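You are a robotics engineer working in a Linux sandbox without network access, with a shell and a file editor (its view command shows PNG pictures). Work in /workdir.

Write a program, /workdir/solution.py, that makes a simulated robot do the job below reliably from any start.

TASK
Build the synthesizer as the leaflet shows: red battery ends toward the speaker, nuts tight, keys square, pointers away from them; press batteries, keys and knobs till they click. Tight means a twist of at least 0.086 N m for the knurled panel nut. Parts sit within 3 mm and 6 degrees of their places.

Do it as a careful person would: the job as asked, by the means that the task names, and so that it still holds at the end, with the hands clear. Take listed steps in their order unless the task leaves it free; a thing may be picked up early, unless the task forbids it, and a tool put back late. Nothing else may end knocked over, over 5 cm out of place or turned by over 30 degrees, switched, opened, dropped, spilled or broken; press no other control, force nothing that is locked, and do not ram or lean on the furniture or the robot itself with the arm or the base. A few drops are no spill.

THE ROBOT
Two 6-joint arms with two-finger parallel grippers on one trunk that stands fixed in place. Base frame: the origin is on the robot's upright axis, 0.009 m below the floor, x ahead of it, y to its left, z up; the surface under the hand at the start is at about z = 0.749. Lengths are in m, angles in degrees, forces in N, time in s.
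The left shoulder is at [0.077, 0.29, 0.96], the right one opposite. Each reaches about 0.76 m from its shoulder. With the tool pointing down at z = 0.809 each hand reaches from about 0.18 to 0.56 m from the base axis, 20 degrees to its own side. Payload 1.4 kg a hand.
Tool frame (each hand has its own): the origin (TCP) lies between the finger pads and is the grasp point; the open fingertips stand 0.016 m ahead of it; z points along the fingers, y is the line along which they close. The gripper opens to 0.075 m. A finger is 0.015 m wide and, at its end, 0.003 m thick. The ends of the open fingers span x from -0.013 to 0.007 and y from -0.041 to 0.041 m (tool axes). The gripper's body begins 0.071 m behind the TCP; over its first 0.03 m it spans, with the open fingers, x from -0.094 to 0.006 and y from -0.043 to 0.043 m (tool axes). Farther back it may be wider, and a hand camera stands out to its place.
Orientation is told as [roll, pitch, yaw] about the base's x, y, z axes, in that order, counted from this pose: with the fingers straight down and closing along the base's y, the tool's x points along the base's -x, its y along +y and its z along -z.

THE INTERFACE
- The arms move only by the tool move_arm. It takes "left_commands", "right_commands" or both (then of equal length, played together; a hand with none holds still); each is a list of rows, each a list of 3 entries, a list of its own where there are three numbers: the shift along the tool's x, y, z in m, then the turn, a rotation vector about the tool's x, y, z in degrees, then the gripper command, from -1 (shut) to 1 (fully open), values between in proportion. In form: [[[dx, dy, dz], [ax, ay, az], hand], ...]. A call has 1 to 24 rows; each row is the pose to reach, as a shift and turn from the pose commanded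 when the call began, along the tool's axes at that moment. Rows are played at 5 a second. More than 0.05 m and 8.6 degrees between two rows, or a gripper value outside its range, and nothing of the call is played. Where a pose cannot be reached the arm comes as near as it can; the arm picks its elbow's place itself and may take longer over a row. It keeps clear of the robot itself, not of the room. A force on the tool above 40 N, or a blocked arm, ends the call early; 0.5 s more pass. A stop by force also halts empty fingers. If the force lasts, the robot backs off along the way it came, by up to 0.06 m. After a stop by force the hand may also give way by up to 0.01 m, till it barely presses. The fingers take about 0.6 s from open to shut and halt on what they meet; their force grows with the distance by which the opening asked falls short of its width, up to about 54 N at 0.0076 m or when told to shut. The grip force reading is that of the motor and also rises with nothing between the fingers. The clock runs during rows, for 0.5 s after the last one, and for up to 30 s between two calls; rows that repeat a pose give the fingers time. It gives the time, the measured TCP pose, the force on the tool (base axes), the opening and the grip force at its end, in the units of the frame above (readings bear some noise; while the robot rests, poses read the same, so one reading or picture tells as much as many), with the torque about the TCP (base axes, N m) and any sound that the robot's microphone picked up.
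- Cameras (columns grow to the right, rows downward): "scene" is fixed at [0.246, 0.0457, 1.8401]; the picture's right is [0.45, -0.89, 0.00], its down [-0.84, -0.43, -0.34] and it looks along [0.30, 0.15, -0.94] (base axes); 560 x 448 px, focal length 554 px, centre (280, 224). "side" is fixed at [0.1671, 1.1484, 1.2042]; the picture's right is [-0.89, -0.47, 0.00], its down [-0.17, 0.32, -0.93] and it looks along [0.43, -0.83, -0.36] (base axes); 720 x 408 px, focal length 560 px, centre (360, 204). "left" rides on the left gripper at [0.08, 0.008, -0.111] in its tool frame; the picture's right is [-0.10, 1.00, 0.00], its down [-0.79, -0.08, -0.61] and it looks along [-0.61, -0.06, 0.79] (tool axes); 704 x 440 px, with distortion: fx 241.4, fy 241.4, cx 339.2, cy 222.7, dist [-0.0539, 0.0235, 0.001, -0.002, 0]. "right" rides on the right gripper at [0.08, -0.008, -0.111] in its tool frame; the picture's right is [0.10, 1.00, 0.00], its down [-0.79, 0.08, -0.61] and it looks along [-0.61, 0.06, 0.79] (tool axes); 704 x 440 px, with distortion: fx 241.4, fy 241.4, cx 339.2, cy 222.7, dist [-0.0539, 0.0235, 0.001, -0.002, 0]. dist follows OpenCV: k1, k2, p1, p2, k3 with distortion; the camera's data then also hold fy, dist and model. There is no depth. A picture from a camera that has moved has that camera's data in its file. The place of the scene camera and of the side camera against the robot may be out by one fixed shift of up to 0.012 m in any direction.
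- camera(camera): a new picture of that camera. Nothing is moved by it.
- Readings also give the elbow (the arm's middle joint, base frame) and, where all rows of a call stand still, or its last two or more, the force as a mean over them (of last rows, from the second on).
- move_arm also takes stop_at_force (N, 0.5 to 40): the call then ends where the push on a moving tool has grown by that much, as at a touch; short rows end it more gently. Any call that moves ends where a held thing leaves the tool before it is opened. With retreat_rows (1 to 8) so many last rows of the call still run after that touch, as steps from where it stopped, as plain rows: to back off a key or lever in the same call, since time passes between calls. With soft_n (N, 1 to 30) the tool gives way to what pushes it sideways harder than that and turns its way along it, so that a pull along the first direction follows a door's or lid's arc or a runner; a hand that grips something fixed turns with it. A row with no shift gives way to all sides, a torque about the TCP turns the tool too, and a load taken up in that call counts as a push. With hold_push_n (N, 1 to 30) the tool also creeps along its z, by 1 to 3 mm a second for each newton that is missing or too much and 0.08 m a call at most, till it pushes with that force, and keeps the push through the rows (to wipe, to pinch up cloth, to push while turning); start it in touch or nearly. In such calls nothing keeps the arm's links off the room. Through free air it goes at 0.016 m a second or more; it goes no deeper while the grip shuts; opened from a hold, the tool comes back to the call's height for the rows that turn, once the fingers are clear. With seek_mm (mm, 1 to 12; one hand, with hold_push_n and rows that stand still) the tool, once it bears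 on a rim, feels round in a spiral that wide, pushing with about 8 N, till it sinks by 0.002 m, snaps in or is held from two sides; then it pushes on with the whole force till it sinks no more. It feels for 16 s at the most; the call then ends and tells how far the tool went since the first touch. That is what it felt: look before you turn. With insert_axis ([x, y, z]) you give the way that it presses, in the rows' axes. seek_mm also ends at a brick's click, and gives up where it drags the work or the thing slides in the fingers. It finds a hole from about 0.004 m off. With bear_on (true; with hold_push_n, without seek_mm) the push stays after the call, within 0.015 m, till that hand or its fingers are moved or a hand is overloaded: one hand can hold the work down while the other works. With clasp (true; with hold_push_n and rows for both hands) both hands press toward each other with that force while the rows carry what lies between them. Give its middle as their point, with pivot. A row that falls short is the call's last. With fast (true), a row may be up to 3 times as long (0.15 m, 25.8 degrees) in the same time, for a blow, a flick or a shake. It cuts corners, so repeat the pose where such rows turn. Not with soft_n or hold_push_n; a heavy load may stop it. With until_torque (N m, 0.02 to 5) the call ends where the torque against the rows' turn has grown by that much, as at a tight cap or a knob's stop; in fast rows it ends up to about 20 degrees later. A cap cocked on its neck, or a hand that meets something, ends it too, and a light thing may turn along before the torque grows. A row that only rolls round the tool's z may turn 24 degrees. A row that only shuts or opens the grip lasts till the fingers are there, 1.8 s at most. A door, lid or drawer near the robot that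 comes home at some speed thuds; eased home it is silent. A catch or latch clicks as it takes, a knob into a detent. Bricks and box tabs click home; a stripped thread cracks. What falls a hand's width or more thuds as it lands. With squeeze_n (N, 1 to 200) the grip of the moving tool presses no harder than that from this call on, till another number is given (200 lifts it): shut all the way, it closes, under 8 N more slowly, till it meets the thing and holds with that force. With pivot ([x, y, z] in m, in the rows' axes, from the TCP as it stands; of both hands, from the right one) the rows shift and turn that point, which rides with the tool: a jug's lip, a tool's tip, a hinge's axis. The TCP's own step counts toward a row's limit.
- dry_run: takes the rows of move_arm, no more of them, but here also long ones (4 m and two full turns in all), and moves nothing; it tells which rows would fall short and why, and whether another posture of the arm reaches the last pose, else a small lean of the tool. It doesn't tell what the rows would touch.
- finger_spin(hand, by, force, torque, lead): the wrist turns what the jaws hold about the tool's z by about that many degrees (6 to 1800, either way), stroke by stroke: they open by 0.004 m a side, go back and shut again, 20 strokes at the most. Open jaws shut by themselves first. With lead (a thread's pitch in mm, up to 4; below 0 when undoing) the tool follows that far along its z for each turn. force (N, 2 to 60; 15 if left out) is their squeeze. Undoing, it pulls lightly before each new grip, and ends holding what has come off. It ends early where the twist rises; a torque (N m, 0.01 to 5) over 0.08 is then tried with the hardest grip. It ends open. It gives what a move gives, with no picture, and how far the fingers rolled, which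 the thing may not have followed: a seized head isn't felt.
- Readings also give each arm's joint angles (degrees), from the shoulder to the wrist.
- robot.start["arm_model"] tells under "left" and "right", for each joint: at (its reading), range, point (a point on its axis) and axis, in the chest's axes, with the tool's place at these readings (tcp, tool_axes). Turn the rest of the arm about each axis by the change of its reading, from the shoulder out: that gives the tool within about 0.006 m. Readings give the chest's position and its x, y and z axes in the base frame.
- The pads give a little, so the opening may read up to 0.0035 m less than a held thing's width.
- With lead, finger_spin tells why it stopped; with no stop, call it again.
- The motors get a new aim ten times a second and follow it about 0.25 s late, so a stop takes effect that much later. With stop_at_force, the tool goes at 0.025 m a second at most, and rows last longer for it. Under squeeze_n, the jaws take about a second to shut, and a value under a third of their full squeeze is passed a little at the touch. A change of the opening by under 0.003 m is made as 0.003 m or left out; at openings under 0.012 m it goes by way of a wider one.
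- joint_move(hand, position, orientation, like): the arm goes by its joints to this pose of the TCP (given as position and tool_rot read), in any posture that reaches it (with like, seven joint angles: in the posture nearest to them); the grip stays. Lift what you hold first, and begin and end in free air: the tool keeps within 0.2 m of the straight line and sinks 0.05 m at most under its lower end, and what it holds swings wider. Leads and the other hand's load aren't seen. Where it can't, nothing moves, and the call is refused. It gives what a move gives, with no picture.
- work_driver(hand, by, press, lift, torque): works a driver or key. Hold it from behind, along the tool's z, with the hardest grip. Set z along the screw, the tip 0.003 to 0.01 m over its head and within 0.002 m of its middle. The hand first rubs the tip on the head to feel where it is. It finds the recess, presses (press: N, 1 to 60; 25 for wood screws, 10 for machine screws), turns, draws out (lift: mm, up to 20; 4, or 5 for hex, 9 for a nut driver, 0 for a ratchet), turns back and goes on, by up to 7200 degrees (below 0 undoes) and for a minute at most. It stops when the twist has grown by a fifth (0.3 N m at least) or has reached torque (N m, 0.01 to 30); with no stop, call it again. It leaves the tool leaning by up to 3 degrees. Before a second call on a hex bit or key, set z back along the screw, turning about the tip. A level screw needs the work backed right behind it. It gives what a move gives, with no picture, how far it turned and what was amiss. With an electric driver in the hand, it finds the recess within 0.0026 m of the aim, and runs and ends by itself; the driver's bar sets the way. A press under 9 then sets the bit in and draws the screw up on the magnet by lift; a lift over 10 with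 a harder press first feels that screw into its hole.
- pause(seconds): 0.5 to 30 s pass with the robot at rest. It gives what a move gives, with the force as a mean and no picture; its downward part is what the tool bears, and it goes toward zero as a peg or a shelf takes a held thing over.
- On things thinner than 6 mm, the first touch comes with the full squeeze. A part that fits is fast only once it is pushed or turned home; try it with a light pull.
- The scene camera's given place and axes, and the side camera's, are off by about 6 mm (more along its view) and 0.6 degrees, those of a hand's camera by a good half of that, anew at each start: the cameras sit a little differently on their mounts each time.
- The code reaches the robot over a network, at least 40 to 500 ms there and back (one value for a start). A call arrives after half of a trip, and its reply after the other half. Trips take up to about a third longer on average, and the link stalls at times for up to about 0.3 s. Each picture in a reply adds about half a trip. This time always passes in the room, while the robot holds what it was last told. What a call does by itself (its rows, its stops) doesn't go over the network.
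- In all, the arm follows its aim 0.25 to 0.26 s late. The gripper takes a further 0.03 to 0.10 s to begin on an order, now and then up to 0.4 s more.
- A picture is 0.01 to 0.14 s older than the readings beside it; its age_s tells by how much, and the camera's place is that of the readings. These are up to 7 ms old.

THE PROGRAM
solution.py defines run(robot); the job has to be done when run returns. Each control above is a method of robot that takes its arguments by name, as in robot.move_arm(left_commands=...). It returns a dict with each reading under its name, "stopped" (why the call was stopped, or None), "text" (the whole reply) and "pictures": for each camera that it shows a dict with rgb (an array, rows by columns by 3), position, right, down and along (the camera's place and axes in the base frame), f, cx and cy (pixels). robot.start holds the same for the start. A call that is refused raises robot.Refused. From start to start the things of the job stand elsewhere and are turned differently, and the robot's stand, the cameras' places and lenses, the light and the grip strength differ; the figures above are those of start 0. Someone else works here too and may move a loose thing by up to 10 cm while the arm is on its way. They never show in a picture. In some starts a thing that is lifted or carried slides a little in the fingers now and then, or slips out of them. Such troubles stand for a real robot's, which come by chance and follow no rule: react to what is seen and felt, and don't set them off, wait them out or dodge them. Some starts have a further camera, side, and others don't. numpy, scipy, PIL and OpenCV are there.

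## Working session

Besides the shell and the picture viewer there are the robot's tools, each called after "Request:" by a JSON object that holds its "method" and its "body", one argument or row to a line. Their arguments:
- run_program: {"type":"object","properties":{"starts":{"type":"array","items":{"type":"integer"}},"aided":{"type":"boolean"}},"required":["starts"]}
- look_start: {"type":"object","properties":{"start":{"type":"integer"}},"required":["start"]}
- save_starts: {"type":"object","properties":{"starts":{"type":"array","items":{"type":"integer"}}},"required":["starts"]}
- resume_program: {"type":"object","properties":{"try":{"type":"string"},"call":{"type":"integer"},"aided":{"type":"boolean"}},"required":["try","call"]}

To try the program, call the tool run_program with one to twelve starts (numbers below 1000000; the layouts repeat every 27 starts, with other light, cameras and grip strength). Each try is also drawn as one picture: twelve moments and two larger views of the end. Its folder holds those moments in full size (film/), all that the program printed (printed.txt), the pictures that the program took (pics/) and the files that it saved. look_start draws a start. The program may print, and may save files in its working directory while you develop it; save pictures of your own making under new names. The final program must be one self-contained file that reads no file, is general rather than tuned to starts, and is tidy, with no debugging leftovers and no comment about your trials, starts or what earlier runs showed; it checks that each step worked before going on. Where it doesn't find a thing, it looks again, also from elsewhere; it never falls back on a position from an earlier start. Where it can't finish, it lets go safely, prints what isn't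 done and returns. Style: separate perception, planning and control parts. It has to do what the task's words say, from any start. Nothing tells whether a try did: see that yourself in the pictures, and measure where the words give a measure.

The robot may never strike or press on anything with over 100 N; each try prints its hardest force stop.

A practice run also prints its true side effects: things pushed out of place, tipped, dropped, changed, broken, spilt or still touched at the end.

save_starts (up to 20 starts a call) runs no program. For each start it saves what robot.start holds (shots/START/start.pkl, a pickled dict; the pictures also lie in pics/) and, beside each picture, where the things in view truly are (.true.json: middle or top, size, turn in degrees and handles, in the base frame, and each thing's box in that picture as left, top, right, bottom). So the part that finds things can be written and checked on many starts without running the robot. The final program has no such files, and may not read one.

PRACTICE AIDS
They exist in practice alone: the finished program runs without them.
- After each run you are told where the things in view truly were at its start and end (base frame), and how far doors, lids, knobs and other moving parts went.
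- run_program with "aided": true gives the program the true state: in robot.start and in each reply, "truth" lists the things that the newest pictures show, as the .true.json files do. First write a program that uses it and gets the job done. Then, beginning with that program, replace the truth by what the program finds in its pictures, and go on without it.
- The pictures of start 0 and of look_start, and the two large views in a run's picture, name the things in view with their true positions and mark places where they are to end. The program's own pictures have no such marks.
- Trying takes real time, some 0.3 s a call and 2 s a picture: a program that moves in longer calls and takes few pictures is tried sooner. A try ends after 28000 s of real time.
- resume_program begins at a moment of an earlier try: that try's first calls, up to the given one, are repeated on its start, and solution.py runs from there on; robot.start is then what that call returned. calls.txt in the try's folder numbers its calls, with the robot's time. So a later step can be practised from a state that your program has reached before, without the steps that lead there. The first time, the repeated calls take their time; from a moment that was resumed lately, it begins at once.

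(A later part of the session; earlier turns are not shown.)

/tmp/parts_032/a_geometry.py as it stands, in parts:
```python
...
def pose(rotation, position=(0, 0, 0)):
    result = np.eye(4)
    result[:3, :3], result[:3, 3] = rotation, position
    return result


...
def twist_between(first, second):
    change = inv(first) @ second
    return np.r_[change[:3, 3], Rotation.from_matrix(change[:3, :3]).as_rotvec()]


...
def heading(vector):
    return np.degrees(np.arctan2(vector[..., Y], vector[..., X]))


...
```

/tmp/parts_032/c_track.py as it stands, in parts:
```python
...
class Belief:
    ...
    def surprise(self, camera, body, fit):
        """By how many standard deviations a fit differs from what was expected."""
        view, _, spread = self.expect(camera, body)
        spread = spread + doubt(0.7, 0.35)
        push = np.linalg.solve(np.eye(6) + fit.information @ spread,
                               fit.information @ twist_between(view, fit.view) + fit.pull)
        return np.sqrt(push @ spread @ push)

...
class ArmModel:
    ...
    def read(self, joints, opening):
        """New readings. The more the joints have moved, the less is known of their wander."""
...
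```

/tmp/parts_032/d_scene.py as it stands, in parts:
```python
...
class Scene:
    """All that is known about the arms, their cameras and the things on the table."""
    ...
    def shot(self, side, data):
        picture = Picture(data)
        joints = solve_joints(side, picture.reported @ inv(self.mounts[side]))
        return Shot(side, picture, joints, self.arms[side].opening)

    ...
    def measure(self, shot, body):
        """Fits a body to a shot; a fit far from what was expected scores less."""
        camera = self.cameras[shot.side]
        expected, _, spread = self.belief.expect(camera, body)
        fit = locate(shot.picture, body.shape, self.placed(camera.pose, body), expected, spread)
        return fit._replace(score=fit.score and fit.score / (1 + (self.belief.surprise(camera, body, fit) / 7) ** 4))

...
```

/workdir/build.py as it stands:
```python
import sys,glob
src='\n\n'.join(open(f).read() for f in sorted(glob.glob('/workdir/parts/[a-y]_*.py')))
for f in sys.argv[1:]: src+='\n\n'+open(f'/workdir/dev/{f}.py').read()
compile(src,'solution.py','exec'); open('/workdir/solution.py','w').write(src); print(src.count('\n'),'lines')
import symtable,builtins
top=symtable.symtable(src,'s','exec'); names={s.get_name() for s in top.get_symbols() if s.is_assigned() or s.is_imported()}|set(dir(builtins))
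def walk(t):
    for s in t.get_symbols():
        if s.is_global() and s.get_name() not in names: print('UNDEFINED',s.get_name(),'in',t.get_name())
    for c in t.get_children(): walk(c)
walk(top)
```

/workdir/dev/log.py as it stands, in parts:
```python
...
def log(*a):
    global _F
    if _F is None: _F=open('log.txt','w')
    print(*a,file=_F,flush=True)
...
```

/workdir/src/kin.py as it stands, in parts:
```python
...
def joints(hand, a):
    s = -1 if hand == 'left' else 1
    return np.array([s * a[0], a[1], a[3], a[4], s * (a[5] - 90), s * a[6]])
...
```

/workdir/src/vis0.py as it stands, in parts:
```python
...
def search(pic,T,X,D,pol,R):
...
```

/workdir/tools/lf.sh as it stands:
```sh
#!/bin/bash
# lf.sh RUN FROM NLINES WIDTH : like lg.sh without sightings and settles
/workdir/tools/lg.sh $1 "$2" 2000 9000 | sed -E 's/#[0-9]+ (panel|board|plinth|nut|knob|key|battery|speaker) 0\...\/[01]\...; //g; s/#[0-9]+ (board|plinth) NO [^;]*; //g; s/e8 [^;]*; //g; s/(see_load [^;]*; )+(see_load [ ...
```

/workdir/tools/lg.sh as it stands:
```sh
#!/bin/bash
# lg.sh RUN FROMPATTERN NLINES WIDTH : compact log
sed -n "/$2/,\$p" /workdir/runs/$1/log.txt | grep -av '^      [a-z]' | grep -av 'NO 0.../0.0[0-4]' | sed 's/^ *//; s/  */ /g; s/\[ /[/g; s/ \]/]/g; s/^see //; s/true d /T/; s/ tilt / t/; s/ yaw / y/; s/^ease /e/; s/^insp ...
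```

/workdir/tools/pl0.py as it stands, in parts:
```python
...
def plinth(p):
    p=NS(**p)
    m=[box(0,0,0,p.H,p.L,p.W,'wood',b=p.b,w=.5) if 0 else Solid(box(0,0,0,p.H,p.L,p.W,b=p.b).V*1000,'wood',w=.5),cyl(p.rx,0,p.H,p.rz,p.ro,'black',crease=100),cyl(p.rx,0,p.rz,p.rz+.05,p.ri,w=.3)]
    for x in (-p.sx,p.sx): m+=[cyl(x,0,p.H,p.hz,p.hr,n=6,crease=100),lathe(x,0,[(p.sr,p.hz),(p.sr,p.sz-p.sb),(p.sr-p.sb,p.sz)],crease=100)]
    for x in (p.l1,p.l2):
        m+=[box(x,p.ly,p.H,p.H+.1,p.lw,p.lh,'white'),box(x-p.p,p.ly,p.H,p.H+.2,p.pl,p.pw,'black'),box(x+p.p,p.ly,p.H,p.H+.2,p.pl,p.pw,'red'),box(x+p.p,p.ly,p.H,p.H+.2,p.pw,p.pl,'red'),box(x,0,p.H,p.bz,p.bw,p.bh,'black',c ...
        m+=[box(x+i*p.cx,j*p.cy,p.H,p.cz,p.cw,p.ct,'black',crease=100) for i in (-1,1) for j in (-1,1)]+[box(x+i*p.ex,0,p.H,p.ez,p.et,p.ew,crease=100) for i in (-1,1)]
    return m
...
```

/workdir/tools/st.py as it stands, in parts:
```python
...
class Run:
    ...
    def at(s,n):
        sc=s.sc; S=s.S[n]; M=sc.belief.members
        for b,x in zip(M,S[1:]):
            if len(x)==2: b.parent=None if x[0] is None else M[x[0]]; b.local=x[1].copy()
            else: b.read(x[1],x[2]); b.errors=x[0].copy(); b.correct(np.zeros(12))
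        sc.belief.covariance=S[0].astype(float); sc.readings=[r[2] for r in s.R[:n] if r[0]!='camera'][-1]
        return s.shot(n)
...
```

```bash
cd /workdir && sed -n '1,/> inspect battery/p' runs/034_start160/log.txt | cut -c1-170 | sed 's/  */ /g' | grep -av 'see #\|key in\|knob in'; grep -a -A12 'fit nut.*#511' runs/034_start160/log.txt | cut -c1-100| sed 's/  */ /g' | tr '\n' ';'; tools/lf.sh 034_start160 'lay nut.*#556' 6 420
```

```text
> bring_plinth 25 #2 t2
> inspect plinth #2 t2
> survey #2 t2
 long_thing True left tray in table [512.1 582.9 0. ] [-4.7 0. 0. ]
 long_thing True plinth in table [485.4 241.8 0. ] [23.2 0. 0. ]
 long_thing True circuit board in table [561.5 582.2 6.3] [-91.2 -0.4 -2.6]
 long_thing True right tray in table [490.3 -17.6 0. ] [-3.9 0. 0. ]
 long_thing True front panel in table [585.5 -24. 17.2] [-93.3 0.4 -0. ]
 sight speaker 0 0.72@497,539,t0 0.18@405,577,t34
 sight battery 0 0.55@404,709,t3 0.46@403,595,t20 0.41@405,593,t2
 sight red knob 0 0.60@465,-138,t0 0.17@401,572,t25
 sight yellow knob 0 0.50@411,-142,t7 -0.04@404,574,t0
 sight green knob 0 0.40@290,94,t0 0.38@290,93,t0
 sight green knob 14 0.40@577,576,t90 0.33@575,547,t41
 sight blue knob 0 0.61@352,67,t29 0.37@352,71,t90
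 sight key 0 0.78@533,-22,t0 0.76@527,-72,t0 0.75@513,23,t0 0.74@515,-152,t0 0.50@357,-88,t0 0.32@447,7,t90
 sight nut 0 0.88@447,10,t0 0.86@447,10,t0 0.15@284,94,t90
 survey 
 left tray in table [526. 583.6 0. ] [-3.7 0. 0. ] 
 right tray in table [492.6 -25.6 0. ] [-4. 0. 0.] 
 plinth in table [490.5 229.8 0. ] [22.7 0. 0. ] [true d [14.5 -2.2 -7.7] yaw 0.7 tilt 0]
 battery in table [404.5 708.9 15.4] [-63.8 2.9 0. ] [true d [ 4.5 -6.1 -7.4] yaw 1.2 tilt 9]
 battery in table [403.1 594.5 18.5] [-101.9 -20.5 0. ] [true d [ 4.1 -2.5 -4.2] yaw -5.9 tilt 9]
 speaker in table [497. 538.7 17.6] [-7.2 0.4 -0. ] [true d [ 2. -6.3 -8.1] yaw 119.8 tilt 0]
 circuit board in table [577. 581.6 10.3] [-93.2 0.4 -3.2] [true d [ 8. -5.4 -15.4] yaw -0.2 tilt 0]
 front panel in table [590.3 -32.1 18. ] [-93.5 0.2 -0. ] [true d [17.3 -2.1 -7.2] yaw 0.5 tilt 0]
 nut in table [447.2 9.9 14.5] [-3.8 0.1 0.2] [true d [15.2 -3.1 -7.2] yaw 108.2 tilt 0]
 nut in None [0. 0. 0.] [0. 0. 0.] 
 inspect plinth in table [485.8 227.6 -6. ] [22.7 1.4 -0.3][true d [ 9.8 -4.4 -13.8] yaw 0.7 tilt 0]
> pick plinth Move(0.5 left w21 t5 x8 final to [316. 288. 723.] -90) #50 t113
 grip 20.5 
> lay plinth Move(0.5 left w21 t5 x8 final to [316. 288. 723.] -90) #59 t133
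 see_load True [-0.1 -0.5 -0.9 -1.4 -0. 0. ]
 ease 5 [-3.2 -2.1 1.4] 
> inspect plinth #65 t147
 inspect plinth in table [312.3 285.2 0. ] [-90.1 0. 0. ][true d [13.3 -4.8 -5.6] yaw -0.1 tilt 0]
> install battery #71 t155
> inspect battery #71 t155
> fit nut Move(0.7 left w18 t0 x0 final to [312. 169. 787.] -119) #511 t1160; see #513 panel 0.78/0.26; see #513 board NO 0.75/0.03; see #513 plinth NO 0.67/0.03; see #517 nut 0.71/0.47; see_load True [ 0. -0.2 -0.1 0.1 -1.3 -0. ]; see #517 panel 0.83/0.25; see #517 board NO 0.79/0.02; see #517 plinth NO 0.73/0.02; ease 2 [ 0.6 -0.7 13.1] o0; rub [ 0.5 -1.1 -0.1]; rub [-0.2 -1.9 0.1]; rub [-0.1 -3.8 -0.1];
> lay nut Move(0.0 left w18 t0 x0 relay to [363. -90. 741.] 2) #556; L True [-0.5 -0.1 -0.3 -0. 0.9 -0.1]; e5 [0.4 0. 0.8] ; 
> inspect nut #561; sight nut 0 0.83@365,-89,t0 0.79@365,-90,t0; in table [364.8 -89.4 14.6] [9.6 -0. 0.2][T[14.8 -5.4 -4.2] y-2.4 t0]; 
> pick nut Move(0.8 left w18 t0 x0 final to [314. 171. 787.] 92) #568; grip 15.2 ; 
> fit nut Move(0.8 left w18 t0 x0 final to [314. 171. 787.] 92) #579; L True [-0.1 -0.2 -1.7 -0.5 -1.2 0.]; e2 [1.4 -2.3 6.4] o0; fit False ; sits True [2.3 1.2 1.4 0.4 3.6 179.4] [T[14.7 -7.4 -8.2] y7.5 t0]; True; sits True [2.3 1.2 1.4 0.4 3.6 179.4] [T[14.7 -7.4 -8.2] y7.5 t0]; 
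> tighten nut #589; grips; # 669 TORQUE; wrench False lag 1.7 T [0.13, 0.28, 0.16]; grip 16.1 ; # 688 TORQUE; wrench True lag 2.4 T [0.12, 0.16, 0.16]; sits True [0.5 1.2 -0.4 -1.9 1.2 179.4] [T[16.3 -4.7 -4.8] y24.2 t0]; True; sits True [0.5 1.2 -0.4 -1.9 1.2 179.4] [T[16.3 -4.7 -4.8] y24.2 t0]; 
```

```bash
cd /workdir && python tools/st.py 034_start160 24 27 169 171
```

```text
(no output)
```

View /tmp/a.png

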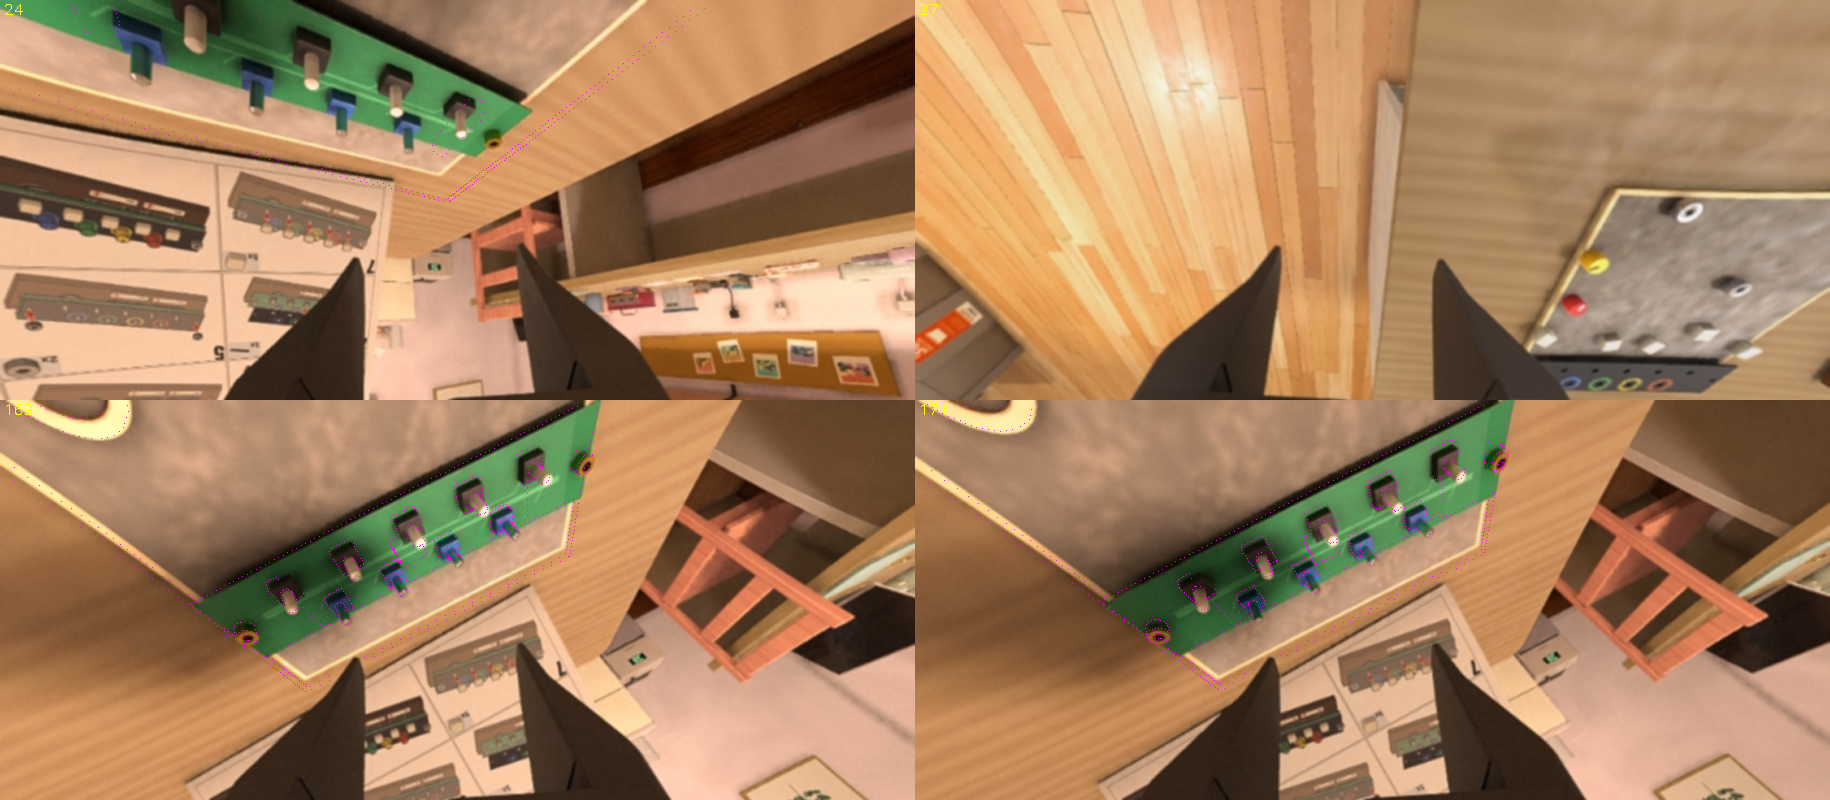

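```bash
cd /workdir && cat > /tmp/t.py <<'E'
import re,glob,numpy as np
out=[]
for p in sorted(glob.glob('runs/0*/log.txt')):
    s=open(p,errors='ignore').read()
    def z(name):
        m=re.search(r'\n      '+name+r' in table.*true d \[([^\]]*)\]',s); return float(m[1].split()[2]) if m else np.nan
    late=[float(m.split()[2]) for m in re.findall(r'inspect  plinth.*true d \[([^\]]*)\]',s)]
    if len(late)<2: continue
    d=np.array([z('plinth'),z('circuit board'),z('front panel')])-late[1]
    out.append((np.nanmax(abs(d)),p[5:-8],d.round(1)))
out.sort(key=lambda o:-o[0]); print(len(out)); [print(*o[1:]) for o in out[:9]]
E
python /tmp/t.py; cat tools/sv.py; cat tools/replay.py | head -40; sed -n 235,365p parts/c_track.py
```

```text
74
034_start160 [-2.1 -9.8 -1.6]
028_start119 [-0.5  0.9  5.9]
028_start124 [ 0.   0.5 -3.6]
027_start113 [-0.5  1.1 -3.5]
031_start142 [0.4 1.2 2.3]
028_start120 [0.6 1.3 2.2]
032_start154 [-1.8 -2.2 -1.4]
028_start126 [0.5 2.1 1.5]
032_start169 [0.3 0.7 2.1]
# sv.py glob [k/n] [long] : replays first surveys and checks them against the truth
exec(open('/workdir/tools/replay.py').read())
runs=sorted(d.split('/')[-1] for g in sys.argv[1].split(',') for d in glob.glob('/workdir/runs/'+g)); k,n=map(int,sys.argv[2].split('/')) if len(sys.argv)>2 else (0,1)
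LONG='long' in sys.argv
if os.environ.get('PATCH'): exec(open(os.environ['PATCH']).read())
if LONG: Finder.small_parts=lambda *a:0
def records(run,_f=records):
    p=f'/tmp/sv_{run}.pkl'
    if not os.path.exists(p): S,R=_f(run); pickle.dump((S,R[:48]),open(p,'wb'))
    return pickle.load(open(p,'rb'))
def _circle(self,*a):
    R=self.robot; nx=[r for r in R.R[R.n:] if r[0]=='camera']
    if not nx: raise End
    side=nx[0][1]['camera']; return [self.shoot_from(side,self.posture(side,*self.PARKED[side]))]
Lookout.circle=_circle
for run in runs[k::n]:
    t0=time.process_time(); R=Fake(run,48); A=Assembly(R); sc=A.scene
    try: A.lookout.spread_arms(); A.lookout.survey()
    except End: print(run,'END'); continue
    T={}
    for r in [R.start]+[r[2] for r in R.R if r[0]=='camera']:
        for t in r.get('truth') or []: T[t['name'],tuple(np.round(t['centre'],2))]=t
    def d(b):
        c=[np.multiply(t['centre'],1000) for t in T.values() if b.name in t['name'] and (b.kind=='nut' or 'nut' not in t['name'])]
        return min([b.pose[:3,3]-x for x in c],key=norm) if c else None
    d0=d(sc.plinth)[:2]; bad=[]
    for b in sc.trays+sc.parts:
        if LONG and b.kind not in LONG_KINDS: continue
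        if not b.parent: bad.append(b.name+'?')
        elif b.kind!='tray' and d(b) is not None and norm(d(b)[:2]-d0)>7: bad.append(f'{b.name} {norm(d(b)[:2]-d0):.0f}')
    m=sc.arms['right'].mount
    print(run[9:],(d(sc.panel)[:2]-d0).round(1),(m.local[:3,3]-SHOULDERS['right']).round(),f"sy {np.sqrt(sc.belief.covariance[19,19]):.1f} {time.process_time()-t0:.0f}s",*bad,flush=True)
exec(open('/workdir/tools/lib.py').read())
def records(run):
    f=open(f'/workdir/runs/{run}/replies.pkl','rb'); S=pickle.load(f); R=[]
    try:
        while 1: R.append(pickle.load(f))
    except Exception: pass
    return S,R
def decode(r): return {**r,'pictures':{c:{**p,'rgb':cv2.imdecode(p['rgb'],1)} for c,p in r['pictures'].items()}}
class End(BaseException): pass
class Fake:
    class Refused(Exception): pass
    def __init__(s,run,upto=10**9): s.start,s.R=records(run); s.R=s.R[:upto]; s.n=0; s.last=s.start
    def __getattr__(s,name):
        def call(**kw):
            while name=='camera' and s.n<len(s.R) and s.R[s.n][0]!='camera': s.n+=1
            if s.n>=len(s.R): raise End
            if name!='camera' and s.R[s.n][0]=='camera': return s.last
            r=s.R[s.n][2]; s.n+=1
            if isinstance(r,str): raise s.Refused(r)
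            if name!='camera': s.last=r
            return decode(r)
        return call
def dev(*names):
    for n in names: exec(compile(open(f'/workdir/dev/{n}.py').read(),n,'exec'),globals())
def replay(run,upto=10**9):
    os.chdir(f'/workdir/runs/{run}')
    try: main(Fake(run,upto))
    except End: pass
    finally: os.chdir('/workdir')
    def __init__(self):
        self.covariance = np.zeros((0, 0))
        self.members = []

    def enrol(self, member, covariance):
        size = len(self.covariance)
        self.covariance = np.pad(self.covariance, (0, len(covariance)))
        self.covariance[size:, size:] = covariance
        self.members.append(member)
        return slice(size, size + len(covariance))

    def fade(self, slots, memory, noise):
        """Keeps that share of the errors in these slots and adds fresh ones."""
        self.covariance[slots] *= np.reshape(memory, (-1, 1))
        self.covariance[:, slots] *= memory
        self.covariance[slots, slots] += noise

    def expect(self, camera, body):
        """A body's view in a camera, how it depends on the slots, and its spread."""
        place = body.pose
        sensitivity = adjoint(inv(place)) @ (body.sensitivity() - camera.sensitivity())
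        return inv(camera.pose) @ place, sensitivity, sensitivity @ self.covariance @ sensitivity.T

    def surprise(self, camera, body, fit):
        """By how many standard deviations a fit differs from what was expected."""
        view, _, spread = self.expect(camera, body)
        spread = spread + doubt(0.7, 0.35)
        push = np.linalg.solve(np.eye(6) + fit.information @ spread,
                               fit.information @ twist_between(view, fit.view) + fit.pull)
        return np.sqrt(push @ spread @ push)

    def fuse(self, camera, body, fit):
        total = np.zeros(len(self.covariance))
        for _ in range(3):
            view, sensitivity, spread = self.expect(camera, body)
            gain = self.covariance @ sensitivity.T @ inv(np.eye(6) + fit.information @ spread)
            step = gain @ (fit.information @ (sensitivity @ total - twist_between(fit.view, view)) + fit.pull) - total
            for member in self.members:
                member.correct(step[member.slots])
            total += step
            if abs(step).max() < 1:
                break
        shrunk = self.covariance - gain @ fit.information @ (sensitivity @ self.covariance)
        self.covariance = (shrunk + shrunk.T) / 2


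class Body:
    """A thing with a pose in its parent, which is an arm, another body or None."""

    def __init__(self, belief, name, shape=None):
        self.belief, self.name, self.shape = belief, name, shape
        self.kind = name.split()[-1]
        self.parent, self.local = None, np.eye(4)
        self.slots = belief.enrol(self, np.zeros((6, 6)))

    def put(self, parent, local, spread):
        self.parent, self.local = parent, local
        self.belief.fade(self.slots, 0, spread)
        return self

    def loosen(self, spread):
        self.belief.fade(self.slots, 1, spread)

    def correct(self, step):
        if step.any():
            self.local = moved(self.local, step)

    @property
    def pose(self):
        return self.local if self.parent is None else self.parent.pose @ self.local

    def sensitivity(self):
        result = np.zeros((6, len(self.belief.covariance))) if self.parent is None else self.parent.sensitivity()
        result[:, self.slots] = adjoint(self.pose)
        return result


class ArmModel:
    """Where a tool truly is, reckoned from the left shoulder: the arm sits askew, its joints are off their readings."""
    MOUNT_PITCH = -0.9
    MOUNT_DOUBT = {"left": (0, (0.3, 0.5, 0)), "right": ((9, 6, 6), (0.3, 0.5, 0.5))}
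    OFFSET_DOUBT = (0.3, 0.4, 0.5, 2.2, 2, 2.5)
    SAG = np.array([0, 0.06, 0.05, 0.2, 0, 0])
    PLAY = np.array([0, 0, 0, 0.11, 0.17, 0])
    WANDER = np.array([0.15, 0.08, 0.08, 0.15, 0.2, 0.15])

    def __init__(self, belief, side):
        self.belief, self.side = belief, side
        self.mount = Body(belief, "mount").put(None, shift(*SHOULDERS[side]) @ turn(Y, self.MOUNT_PITCH),
                                               doubt(*self.MOUNT_DOUBT[side]))
        self.errors = np.zeros((2, 6))
        self.slots = belief.enrol(self, np.diag(np.r_[self.OFFSET_DOUBT, self.WANDER] ** 2))
        self.reading, self.opening = np.zeros(6), 0.0
        self.sag = self.frames = None
        self.read(self.reading, self.opening)

    def read(self, joints, opening):
        """New readings. The more the joints have moved, the less is known of their wander."""
        travel = abs(joints - self.reading)
        memory = np.exp(-travel - travel.max() / 10)
        self.belief.fade(slice(self.slots.stop - 6, self.slots.stop), memory,
                         np.diag((1 - memory ** 2) * self.WANDER ** 2))
        self.errors[1] *= memory
        self.reading, self.opening, self.sag = joints, opening, self.sag_at(joints)
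        self.correct(np.zeros(12))

    def sag_at(self, joints):
        torques = gravity_torques(joint_frames(self.side, joints))
        return self.SAG * torques + self.PLAY * np.tanh(torques / 0.05)

    def correct(self, step):
        self.errors += step.reshape(2, 6)
        self.frames = joint_frames(self.side, self.reading + self.errors.sum(0) + self.sag)

    @property
    def askew(self):
        return self.mount.pose @ shift(*-SHOULDERS[self.side])

    @property
    def pose(self):
        return self.askew @ self.frames[-1]

    def sensitivity(self):
        result = self.mount.sensitivity()
        result[:, self.slots] = np.tile(np.radians(joint_twists(self.askew @ self.frames)), 2)
        return result

    def reading_for(self, tool):
        """The joint readings at which the tool truly has this pose; roughly, for a stack of poses."""
        joints = solve_joints(self.side, inv(self.askew) @ tool) - self.errors.sum(0)
        return joints - (self.sag_at(joints) if joints.ndim == 1 else self.sag)
```

```bash
cd /workdir && cat > /tmp/patch.py <<'E'
def _t(self,shot,body,*a,_f=Scene.track,**k):
    if body.kind=='fingers': return _f(self,shot,body,*a,**k)
    cam=self.cameras[shot.side]; f=self.measure(shot,body); su=f.score and self.belief.surprise(cam,body,f)
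    r=_f(self,shot,body,*a,**k)
    if shot.side=='left' and f.share>0.1: print(sys._getframe(1).f_code.co_name,body.name,shot.joints[:2].round(),f'{f.score:.2f}/{f.share:.2f} s{su:.1f}','ok' if r else '--',body.local[:3,3].round(),self.table.pose[2,3].round(1),self.arms['left'].errors[0].round(1))
    return r
Scene.track=_t
E
PATCH=/tmp/patch.py python tools/sv.py 034_start160 0/1 long | sed 's/  */ /g' | head -40
```

```text
long_thing left tray [ 0. 10.] 0.55/0.78 s2.2 ok [512. 583. 0.] 737.2 [ 0. -0.1 -0. -0.6 0.1 -2.5]
follow left tray [40. 45.] 0.24/0.86 s7.0 -- [512. 583. 0.] 737.2 [ 0. -0.1 -0. -0.6 0.1 -2.5]
follow left tray [18. 44.] 0.47/0.73 s3.3 -- [512. 583. 0.] 737.2 [ 0. -0.1 -0. -0.6 0.1 -2.5]
follow left tray [15. 28.] 0.45/0.82 s2.5 -- [512. 583. 0.] 737.2 [ 0. -0.1 -0. -0.6 0.1 -2.5]
follow left tray [50. 10.] 0.39/0.70 s4.6 -- [512. 583. 0.] 737.2 [ 0. -0.1 -0. -0.6 0.1 -2.5]
follow left tray [-15. 45.] 0.52/0.21 s4.1 -- [512. 583. 0.] 737.2 [ 0. -0.1 -0. -0.6 0.1 -2.5]
follow left tray [ 0. 10.] 0.56/0.78 s0.6 ok [513. 583. 0.] 737.4 [ 0. -0.1 -0. -0.7 0.1 -2.6]
follow left tray [-25. 24.] 0.33/0.22 s5.2 -- [513. 583. 0.] 737.4 [ 0. -0.1 -0. -0.7 0.1 -2.6]
long_thing plinth [-50. 12.] 0.62/0.72 s3.6 ok [485. 242. 0.] 732.0 [-0. -0.2 -0.1 -2. 0.1 -3.8]
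follow plinth [-15. 45.] 0.32/0.49 s2.5 -- [485. 242. 0.] 732.0 [-0. -0.2 -0.1 -2. 0.1 -3.8]
follow plinth [15. 28.] 0.27/0.81 s4.0 -- [485. 242. 0.] 732.0 [-0. -0.2 -0.1 -2. 0.1 -3.8]
follow plinth [18. 44.] 0.22/0.10 s6.6 -- [485. 242. 0.] 732.0 [-0. -0.2 -0.1 -2. 0.1 -3.8]
follow plinth [ 0. 10.] 0.34/0.63 s4.1 -- [485. 242. 0.] 732.0 [-0. -0.2 -0.1 -2. 0.1 -3.8]
follow plinth [-25. 24.] 0.49/0.86 s4.9 ok [483. 243. 0.] 730.8 [-0.1 -0.1 -0.1 -2.5 -0.1 -4.7]
follow plinth [-50. 12.] 0.67/0.74 s2.5 ok [484. 242. 0.] 729.7 [-0.1 -0.2 -0.1 -2.8 -0.1 -4.8]
long_thing circuit board [18. 44.] 0.76/0.55 s1.8 ok [561. 582. 6.] 730.0 [-0.1 -0.3 -0.1 -2.7 -0.1 -4.8]
follow circuit board [33. 52.] 0.39/0.20 s7.1 -- [561. 582. 6.] 730.0 [-0.1 -0.3 -0.1 -2.7 -0.1 -4.8]
follow circuit board [14. 51.] 0.67/0.18 s4.2 -- [561. 582. 6.] 730.0 [-0.1 -0.3 -0.1 -2.7 -0.1 -4.8]
follow circuit board [40. 45.] 0.43/0.44 s6.2 -- [561. 582. 6.] 730.0 [-0.1 -0.3 -0.1 -2.7 -0.1 -4.8]
follow circuit board [18. 44.] 0.71/0.69 s0.5 ok [562. 582. 6.] 730.0 [-0.1 -0.3 -0.1 -2.7 -0. -4.8]
follow circuit board [15. 28.] 0.72/0.21 s2.6 -- [562. 582. 6.] 730.0 [-0.1 -0.3 -0.1 -2.7 -0. -4.8]
follow circuit board [50. 10.] 0.71/0.14 s2.6 -- [562. 582. 6.] 730.0 [-0.1 -0.3 -0.1 -2.7 -0. -4.8]
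follow circuit board [ 0. 10.] 0.69/0.55 s3.5 ok [566. 585. 8.] 726.7 [-0. -0.2 0.5 -3.5 0.2 -3.7]
follow circuit board [-25. 24.] 0.36/0.18 s5.1 -- [566. 585. 8.] 726.7 [-0. -0.2 0.5 -3.5 0.2 -3.7]
views left tray [50. 10.] 0.48/0.68 s3.4 ok [519. 583. 0.] 725.4 [-0.2 -0.2 0.1 -3.8 0.3 -3.4]
views circuit board [50. 10.] 0.62/0.12 s4.7 -- [571. 584. 9.] 725.4 [-0.2 -0.2 0.1 -3.8 0.3 -3.4]
views left tray [40. 45.] 0.31/0.79 s2.0 -- [519. 583. 0.] 725.4 [-0.2 -0.2 0.1 -3.8 0.3 -3.4]
views circuit board [40. 45.] 0.50/0.42 s5.6 ok [574. 583. 8.] 723.2 [-0. -0.2 0.4 -4.2 0.6 -3.1]
views left tray [18. 44.] 0.49/0.67 s2.9 ok [520. 584. 0.] 725.1 [-0. -0.2 -0.1 -3.6 0.6 -3.1]
views plinth [18. 44.] 0.19/0.11 s3.9 -- [491. 233. 0.] 725.1 [-0. -0.2 -0.1 -3.6 0.6 -3.1]
views circuit board [18. 44.] 0.73/0.88 s2.2 ok [572. 582. 8.] 725.4 [-0. -0.3 -0.3 -3.3 0.7 -2.9]
views left tray [15. 28.] 0.44/0.79 s1.7 ok [521. 584. 0.] 724.7 [-0. -0.3 -0.2 -3.4 0.6 -2.9]
views right tray [15. 28.] 0.28/0.21 s1.8 -- [492. -21. 0.] 724.7 [-0. -0.3 -0.2 -3.4 0.6 -2.9]
views plinth [15. 28.] 0.21/0.81 s3.5 -- [491. 233. 0.] 724.7 [-0. -0.3 -0.2 -3.4 0.6 -2.9]
views circuit board [15. 28.] 0.74/0.24 s1.4 ok [572. 582. 8.] 725.0 [-0. -0.3 -0.2 -3.4 0.6 -2.9]
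views front panel [15. 28.] 0.21/0.28 s3.2 -- [588. -28. 18.] 725.0 [-0. -0.3 -0.2 -3.4 0.6 -2.9]
views left tray [ 0. 10.] 0.56/0.75 s2.0 ok [521. 584. 0.] 724.9 [-0. -0.3 -0.2 -3.4 0.6 -2.9]
views right tray [ 0. 10.] 0.38/0.56 s4.5 ok [480. -18. 0.] 724.1 [-0. -0.2 -0.2 -3.5 0.7 -3. ]
views plinth [ 0. 10.] 0.21/0.61 s1.0 -- [490. 233. 0.] 724.1 [-0. -0.2 -0.2 -3.5 0.7 -3. ]
views circuit board [ 0. 10.] 0.71/0.55 s2.4 ok [572. 582. 10.] 724.9 [ 0. -0.3 -0.4 -3.1 0.8 -2.9]
```

```bash
cd /workdir && cat > /tmp/patch.py <<'E'
def _m(self,shot,body,_f=Scene.measure):
    f=_f(self,shot,body)
    if sys._getframe(1).f_code.co_name=='long_thing' and body.name=='left tray': print(shot.joints[:2].round(),f'{f.score:.2f}/{f.share:.2f}',body.local[:2,3].round(),round(heading(body.local[:,0])),end='; ')
    return f
Scene.measure=_m
E
PATCH=/tmp/patch.py python tools/sv.py 034_start160 0/1 long | sed 's/  */ /g' | head -40; python - <<'E'
import sys; sys.argv=['x']
exec(open('/workdir/tools/st.py').read().split("if __name__")[0])
r=Run('034_start160'); ns=sorted(r.S)
for n in (ns[1],ns[9],ns[22],ns[60],ns[-1]):
    r.at(n); sc=r.sc; print(n,sc.arms['left'].errors[0].round(1),sc.table.pose[2,3].round(1),(lambda t:np.r_[t[:3],np.degrees(t[3:])])(twist_between(sc.mounts['left'],sc.cameras['left'].local)).round(2),sc.trays[0].local[:2,3].round())
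E
python tools/st.py 034_start160 4 6 8 10 12 14
```

```text
[-42. 45.] 0.38/0.84 [480. 8.] -9; [-25. 24.] 0.36/0.88 [436. 16.] -6; [ 0. 10.] 0.10/0.64 [436. 16.] -6; [-42. 45.] 0.17/0.81 [436. 16.] -6; [-25. 24.] 0.36/0.88 [436. 18.] -6; [18. 44.] 0.25/0.94 [632. 552.] -12; [18. 44.] 0.12/0.93 [616. 400.] -6; [-25. 24.] 0.14/0.94 [408. 54.] 18; [-25. 24.] 0.25/0.84 [456. 138.] -3; [-25. 24.] 0.13/0.87 [404. 102.] 18; [40. 45.] 0.49/0.86 [504. 557.] -3; [40. 45.] 0.51/0.86 [492. 576.] -6; [ 0. 10.] 0.55/0.78 [492. 576.] -6; [18. 44.] 0.54/0.73 [492. 576.] -6; [-42. 45.] 0.11/0.45 [460. 140.] -3; [-25. 24.] 0.23/0.91 [460. 140.] -3; [-15. 45.] 0.08/0.63 [460. 140.] -3; [-15. 45.] 0.14/0.89 [584. 159.] 15; [40. 45.] 0.24/0.86 [464. 573.] -18; [15. 28.] 0.13/0.85 [464. 339.] 12; [40. 45.] 0.37/0.82 [632. 537.] -9; [-25. 24.] 0.17/0.92 [416. 76.] 33; [-50. 12.] 0.12/0.56 [416. 76.] 33; [15. 28.] 0.20/0.40 [416. 76.] 33; [-15. 45.] 0.13/0.89 [564. 7.] -9; [-42. 45.] 0.10/0.63 [ 460. -104.] -3; [40. 45.] 0.48/0.86 [556. 553.] 0; [15. 28.] 0.52/0.81 [516. 547.] -9; [18. 44.] 0.15/0.62 [520. 420.] 45; [18. 44.] 0.17/0.74 [520. 420.] -45; [ 0. 10.] 0.11/0.80 [380. 156.] -9; [15. 28.] 0.07/0.75 [428. 391.] 15; [-15. 45.] 0.17/0.83 [652. 55.] -30; [ 0. 10.] 0.23/0.73 [420. 136.] 18; [18. 44.] 0.45/0.39 [448. 588.] -6; [ 0. 10.] 0.12/0.75 [388. 88.] 15; [-15. 45.] 0.12/0.64 [656. 187.] 9; [ 0. 10.] 0.18/0.70 [468. 120.] -42; [15. 28.] 0.32/0.83 [472. 583.] -18; [-42. 45.] 0.06/0.77 [404. -76.] 36; [-42. 45.] 0.17/0.75 [612. -16.] -3; [50. 10.] 0.08/0.75 [284. 537.] 12; [-50. 12.] 0.13/0.71 [424. 71.] 30; [-50. 12.] 0.12/0.66 [432. 103.] 9; [-50. 12.] 0.38/0.64 [456. 11.] -15; [-50. 12.] 0.10/0.66 [364. 63.] -30; [50. 10.] 0.28/0.63 [448. 537.] -18; [50. 10.] 0.43/0.71 [476. 541.] -3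; [50. 10.] 0.06/0.89 [336. 465.] 36; 160 [2.9 0.1] [12. -3. -4.] sy 0.9 16s circuit board 7
6 [0. 0. 0. 0. 0. 0.] 743.0 [ 1.34  0.33 -3.06 -0.   -0.04  0.01] [0. 0.]
22 [ 0.  -0.1 -0.  -0.7  0.1 -2.6] 737.4 [ 1.41  0.33 -3.24 -0.05 -0.06  0.03] [513. 583.]
50 [ 0.  -0.2 -0.7 -3.5  1.1 -3. ] 723.3 [ 0.88  1.36 -3.21  0.14 -0.    0.11] [526. 584.]
171 [ 0.3 -1.1 -0.  -3.8  1.7 -2.4] 725.6 [ 0.8   1.79 -2.62  0.2   0.16  0.24] [530. 585.]
1141 [ 0.4 -1.3  0.4 -4.5  1.6 -2.8] 727.0 [ 1.34  1.05 -2.87  0.08  0.02  0.2 ] [535. 586.]
```

View /tmp/a.png

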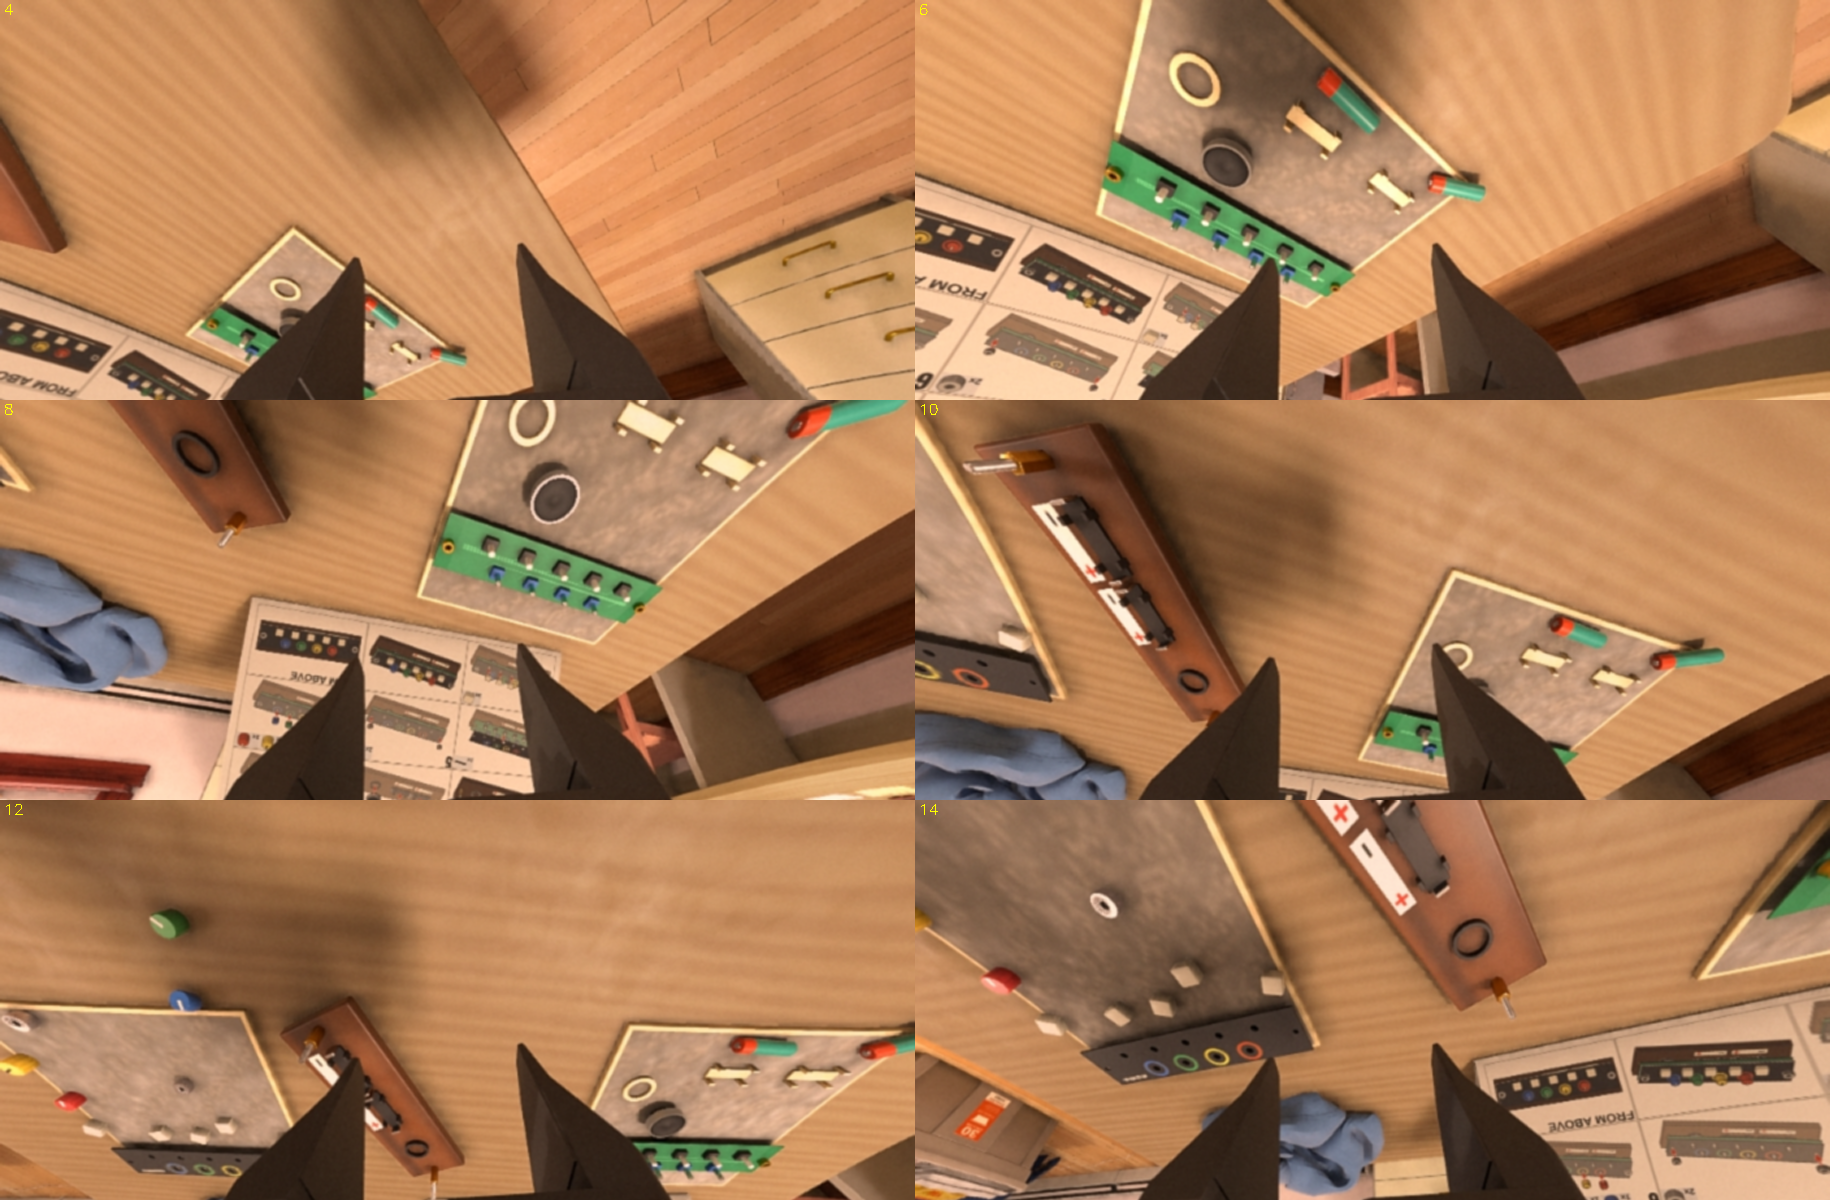

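```bash
cd /workdir && ls && wc -l parts/* && grep -n "def amiss" -A48 parts/h_job.py && grep -n "ATTEMPTS\|OFFSET_DOUBT" parts/*.py dev/*.py build.py
```

```text
build.py
dev
parts
pics
runs
scenes.pkl
shots
solution.py
src
start0
tools
v
   168 parts/a_geometry.py
   219 parts/b_shapes.py
   365 parts/c_track.py
   126 parts/d_scene.py
   308 parts/e_find.py
   297 parts/f_plan.py
   224 parts/g_control.py
   561 parts/h_job.py
  2268 total
453:    def amiss(self, done):
454-        """A last look over the work; gives the parts on the panel that don't show on their seats."""
455-        plinth, lookout, wrong = self.scene.plinth, self.lookout, []
456-        views = lookout.views(sum((lookout.circle(point, 25, (-40, 40)) for point in carry(plinth.pose, [[-60, 0, 60], [60, 0, 60]])), []))
457-        for part, seat in done:
458-            if part.kind in ON_STEMS:
459-                score, place, _ = lookout.finder.confirm(part, views, part.pose)
460-                if score < Finder.LEAST or not sits(part.kind, inv(plinth.pose @ seat) @ place, 3):
461-                    wrong.append((part, seat))
462-        self.scene.catch_up()
463-        return wrong
464-
465-    def bring_plinth(self, near_enough):
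466-        """Finds the plinth and, as long as its clips lie open to the hand, stands it where both hands can work on it."""
467-        plinth, shunned = self.scene.plinth, []
468-        for attempt in range(self.ATTEMPTS):
469-            try:
470-                self.lookout.inspect(plinth)
471-                if self.scene.speaker.parent is plinth:
472-                    return
473-                if lean(plinth.pose) > 3:
474-                    self.planner.obstructed.append(carry(plinth.pose, 0.7 * plinth.shape.points))
475-                places = self.planner.work_places()
476-                if lean(plinth.pose) < 3 and apart(places, plinth.pose, STUDS[1]).min() < near_enough + 10 * attempt:
477-                    return
478-                move = self.planner.next_move(plinth, places, shunned)
479-                shunned.append(plinth.pose @ move.grasp.grips)
480-                self.hands.pick(plinth, move)
481-                shunned.pop()
482-                self.hands.lay(plinth, move)
483-            except Setback:
484-                self.hands.recover()
485-        raise Lost("the plinth can't be brought within reach")
486-
487-    def install(self, part, seat, fast=False):
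488-        """Brings a part onto its seat, by way of free places where need be, and makes it fast."""
489-        plinth, shunned, in_view, efforts = self.scene.plinth, [], False, 0
490-
491-        def seated(proud=SUNK_IN[part.kind] + 1.5):
492-            # A click can't be undone, so a part should stand squarer than it must before it is pressed.
493-            return sits(part.kind, inv(plinth.pose @ seat) @ part.pose, proud, min(3 + attempt / 2, 6))
494-
495-        for attempt in range(self.ATTEMPTS):
496-            move = None
497-            try:
498-                if not in_view:
499-                    self.lookout.inspect(part, seat)
500-                if seated():
501-                    if fast and efforts > 1 or seated(2.5) and (fast or efforts > 2 or part.kind not in (*CLICKING, "nut")):
parts/c_track.py:316:    OFFSET_DOUBT = (0.3, 0.4, 0.5, 2.2, 2, 2.5)
parts/c_track.py:326:        self.slots = belief.enrol(self, np.diag(np.r_[self.OFFSET_DOUBT, self.WANDER] ** 2))
parts/h_job.py:427:    ATTEMPTS = 12
parts/h_job.py:468:        for attempt in range(self.ATTEMPTS):
parts/h_job.py:495:        for attempt in range(self.ATTEMPTS):
dev/job.py:74:Assembly.install=_install; Assembly.ATTEMPTS=8
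```

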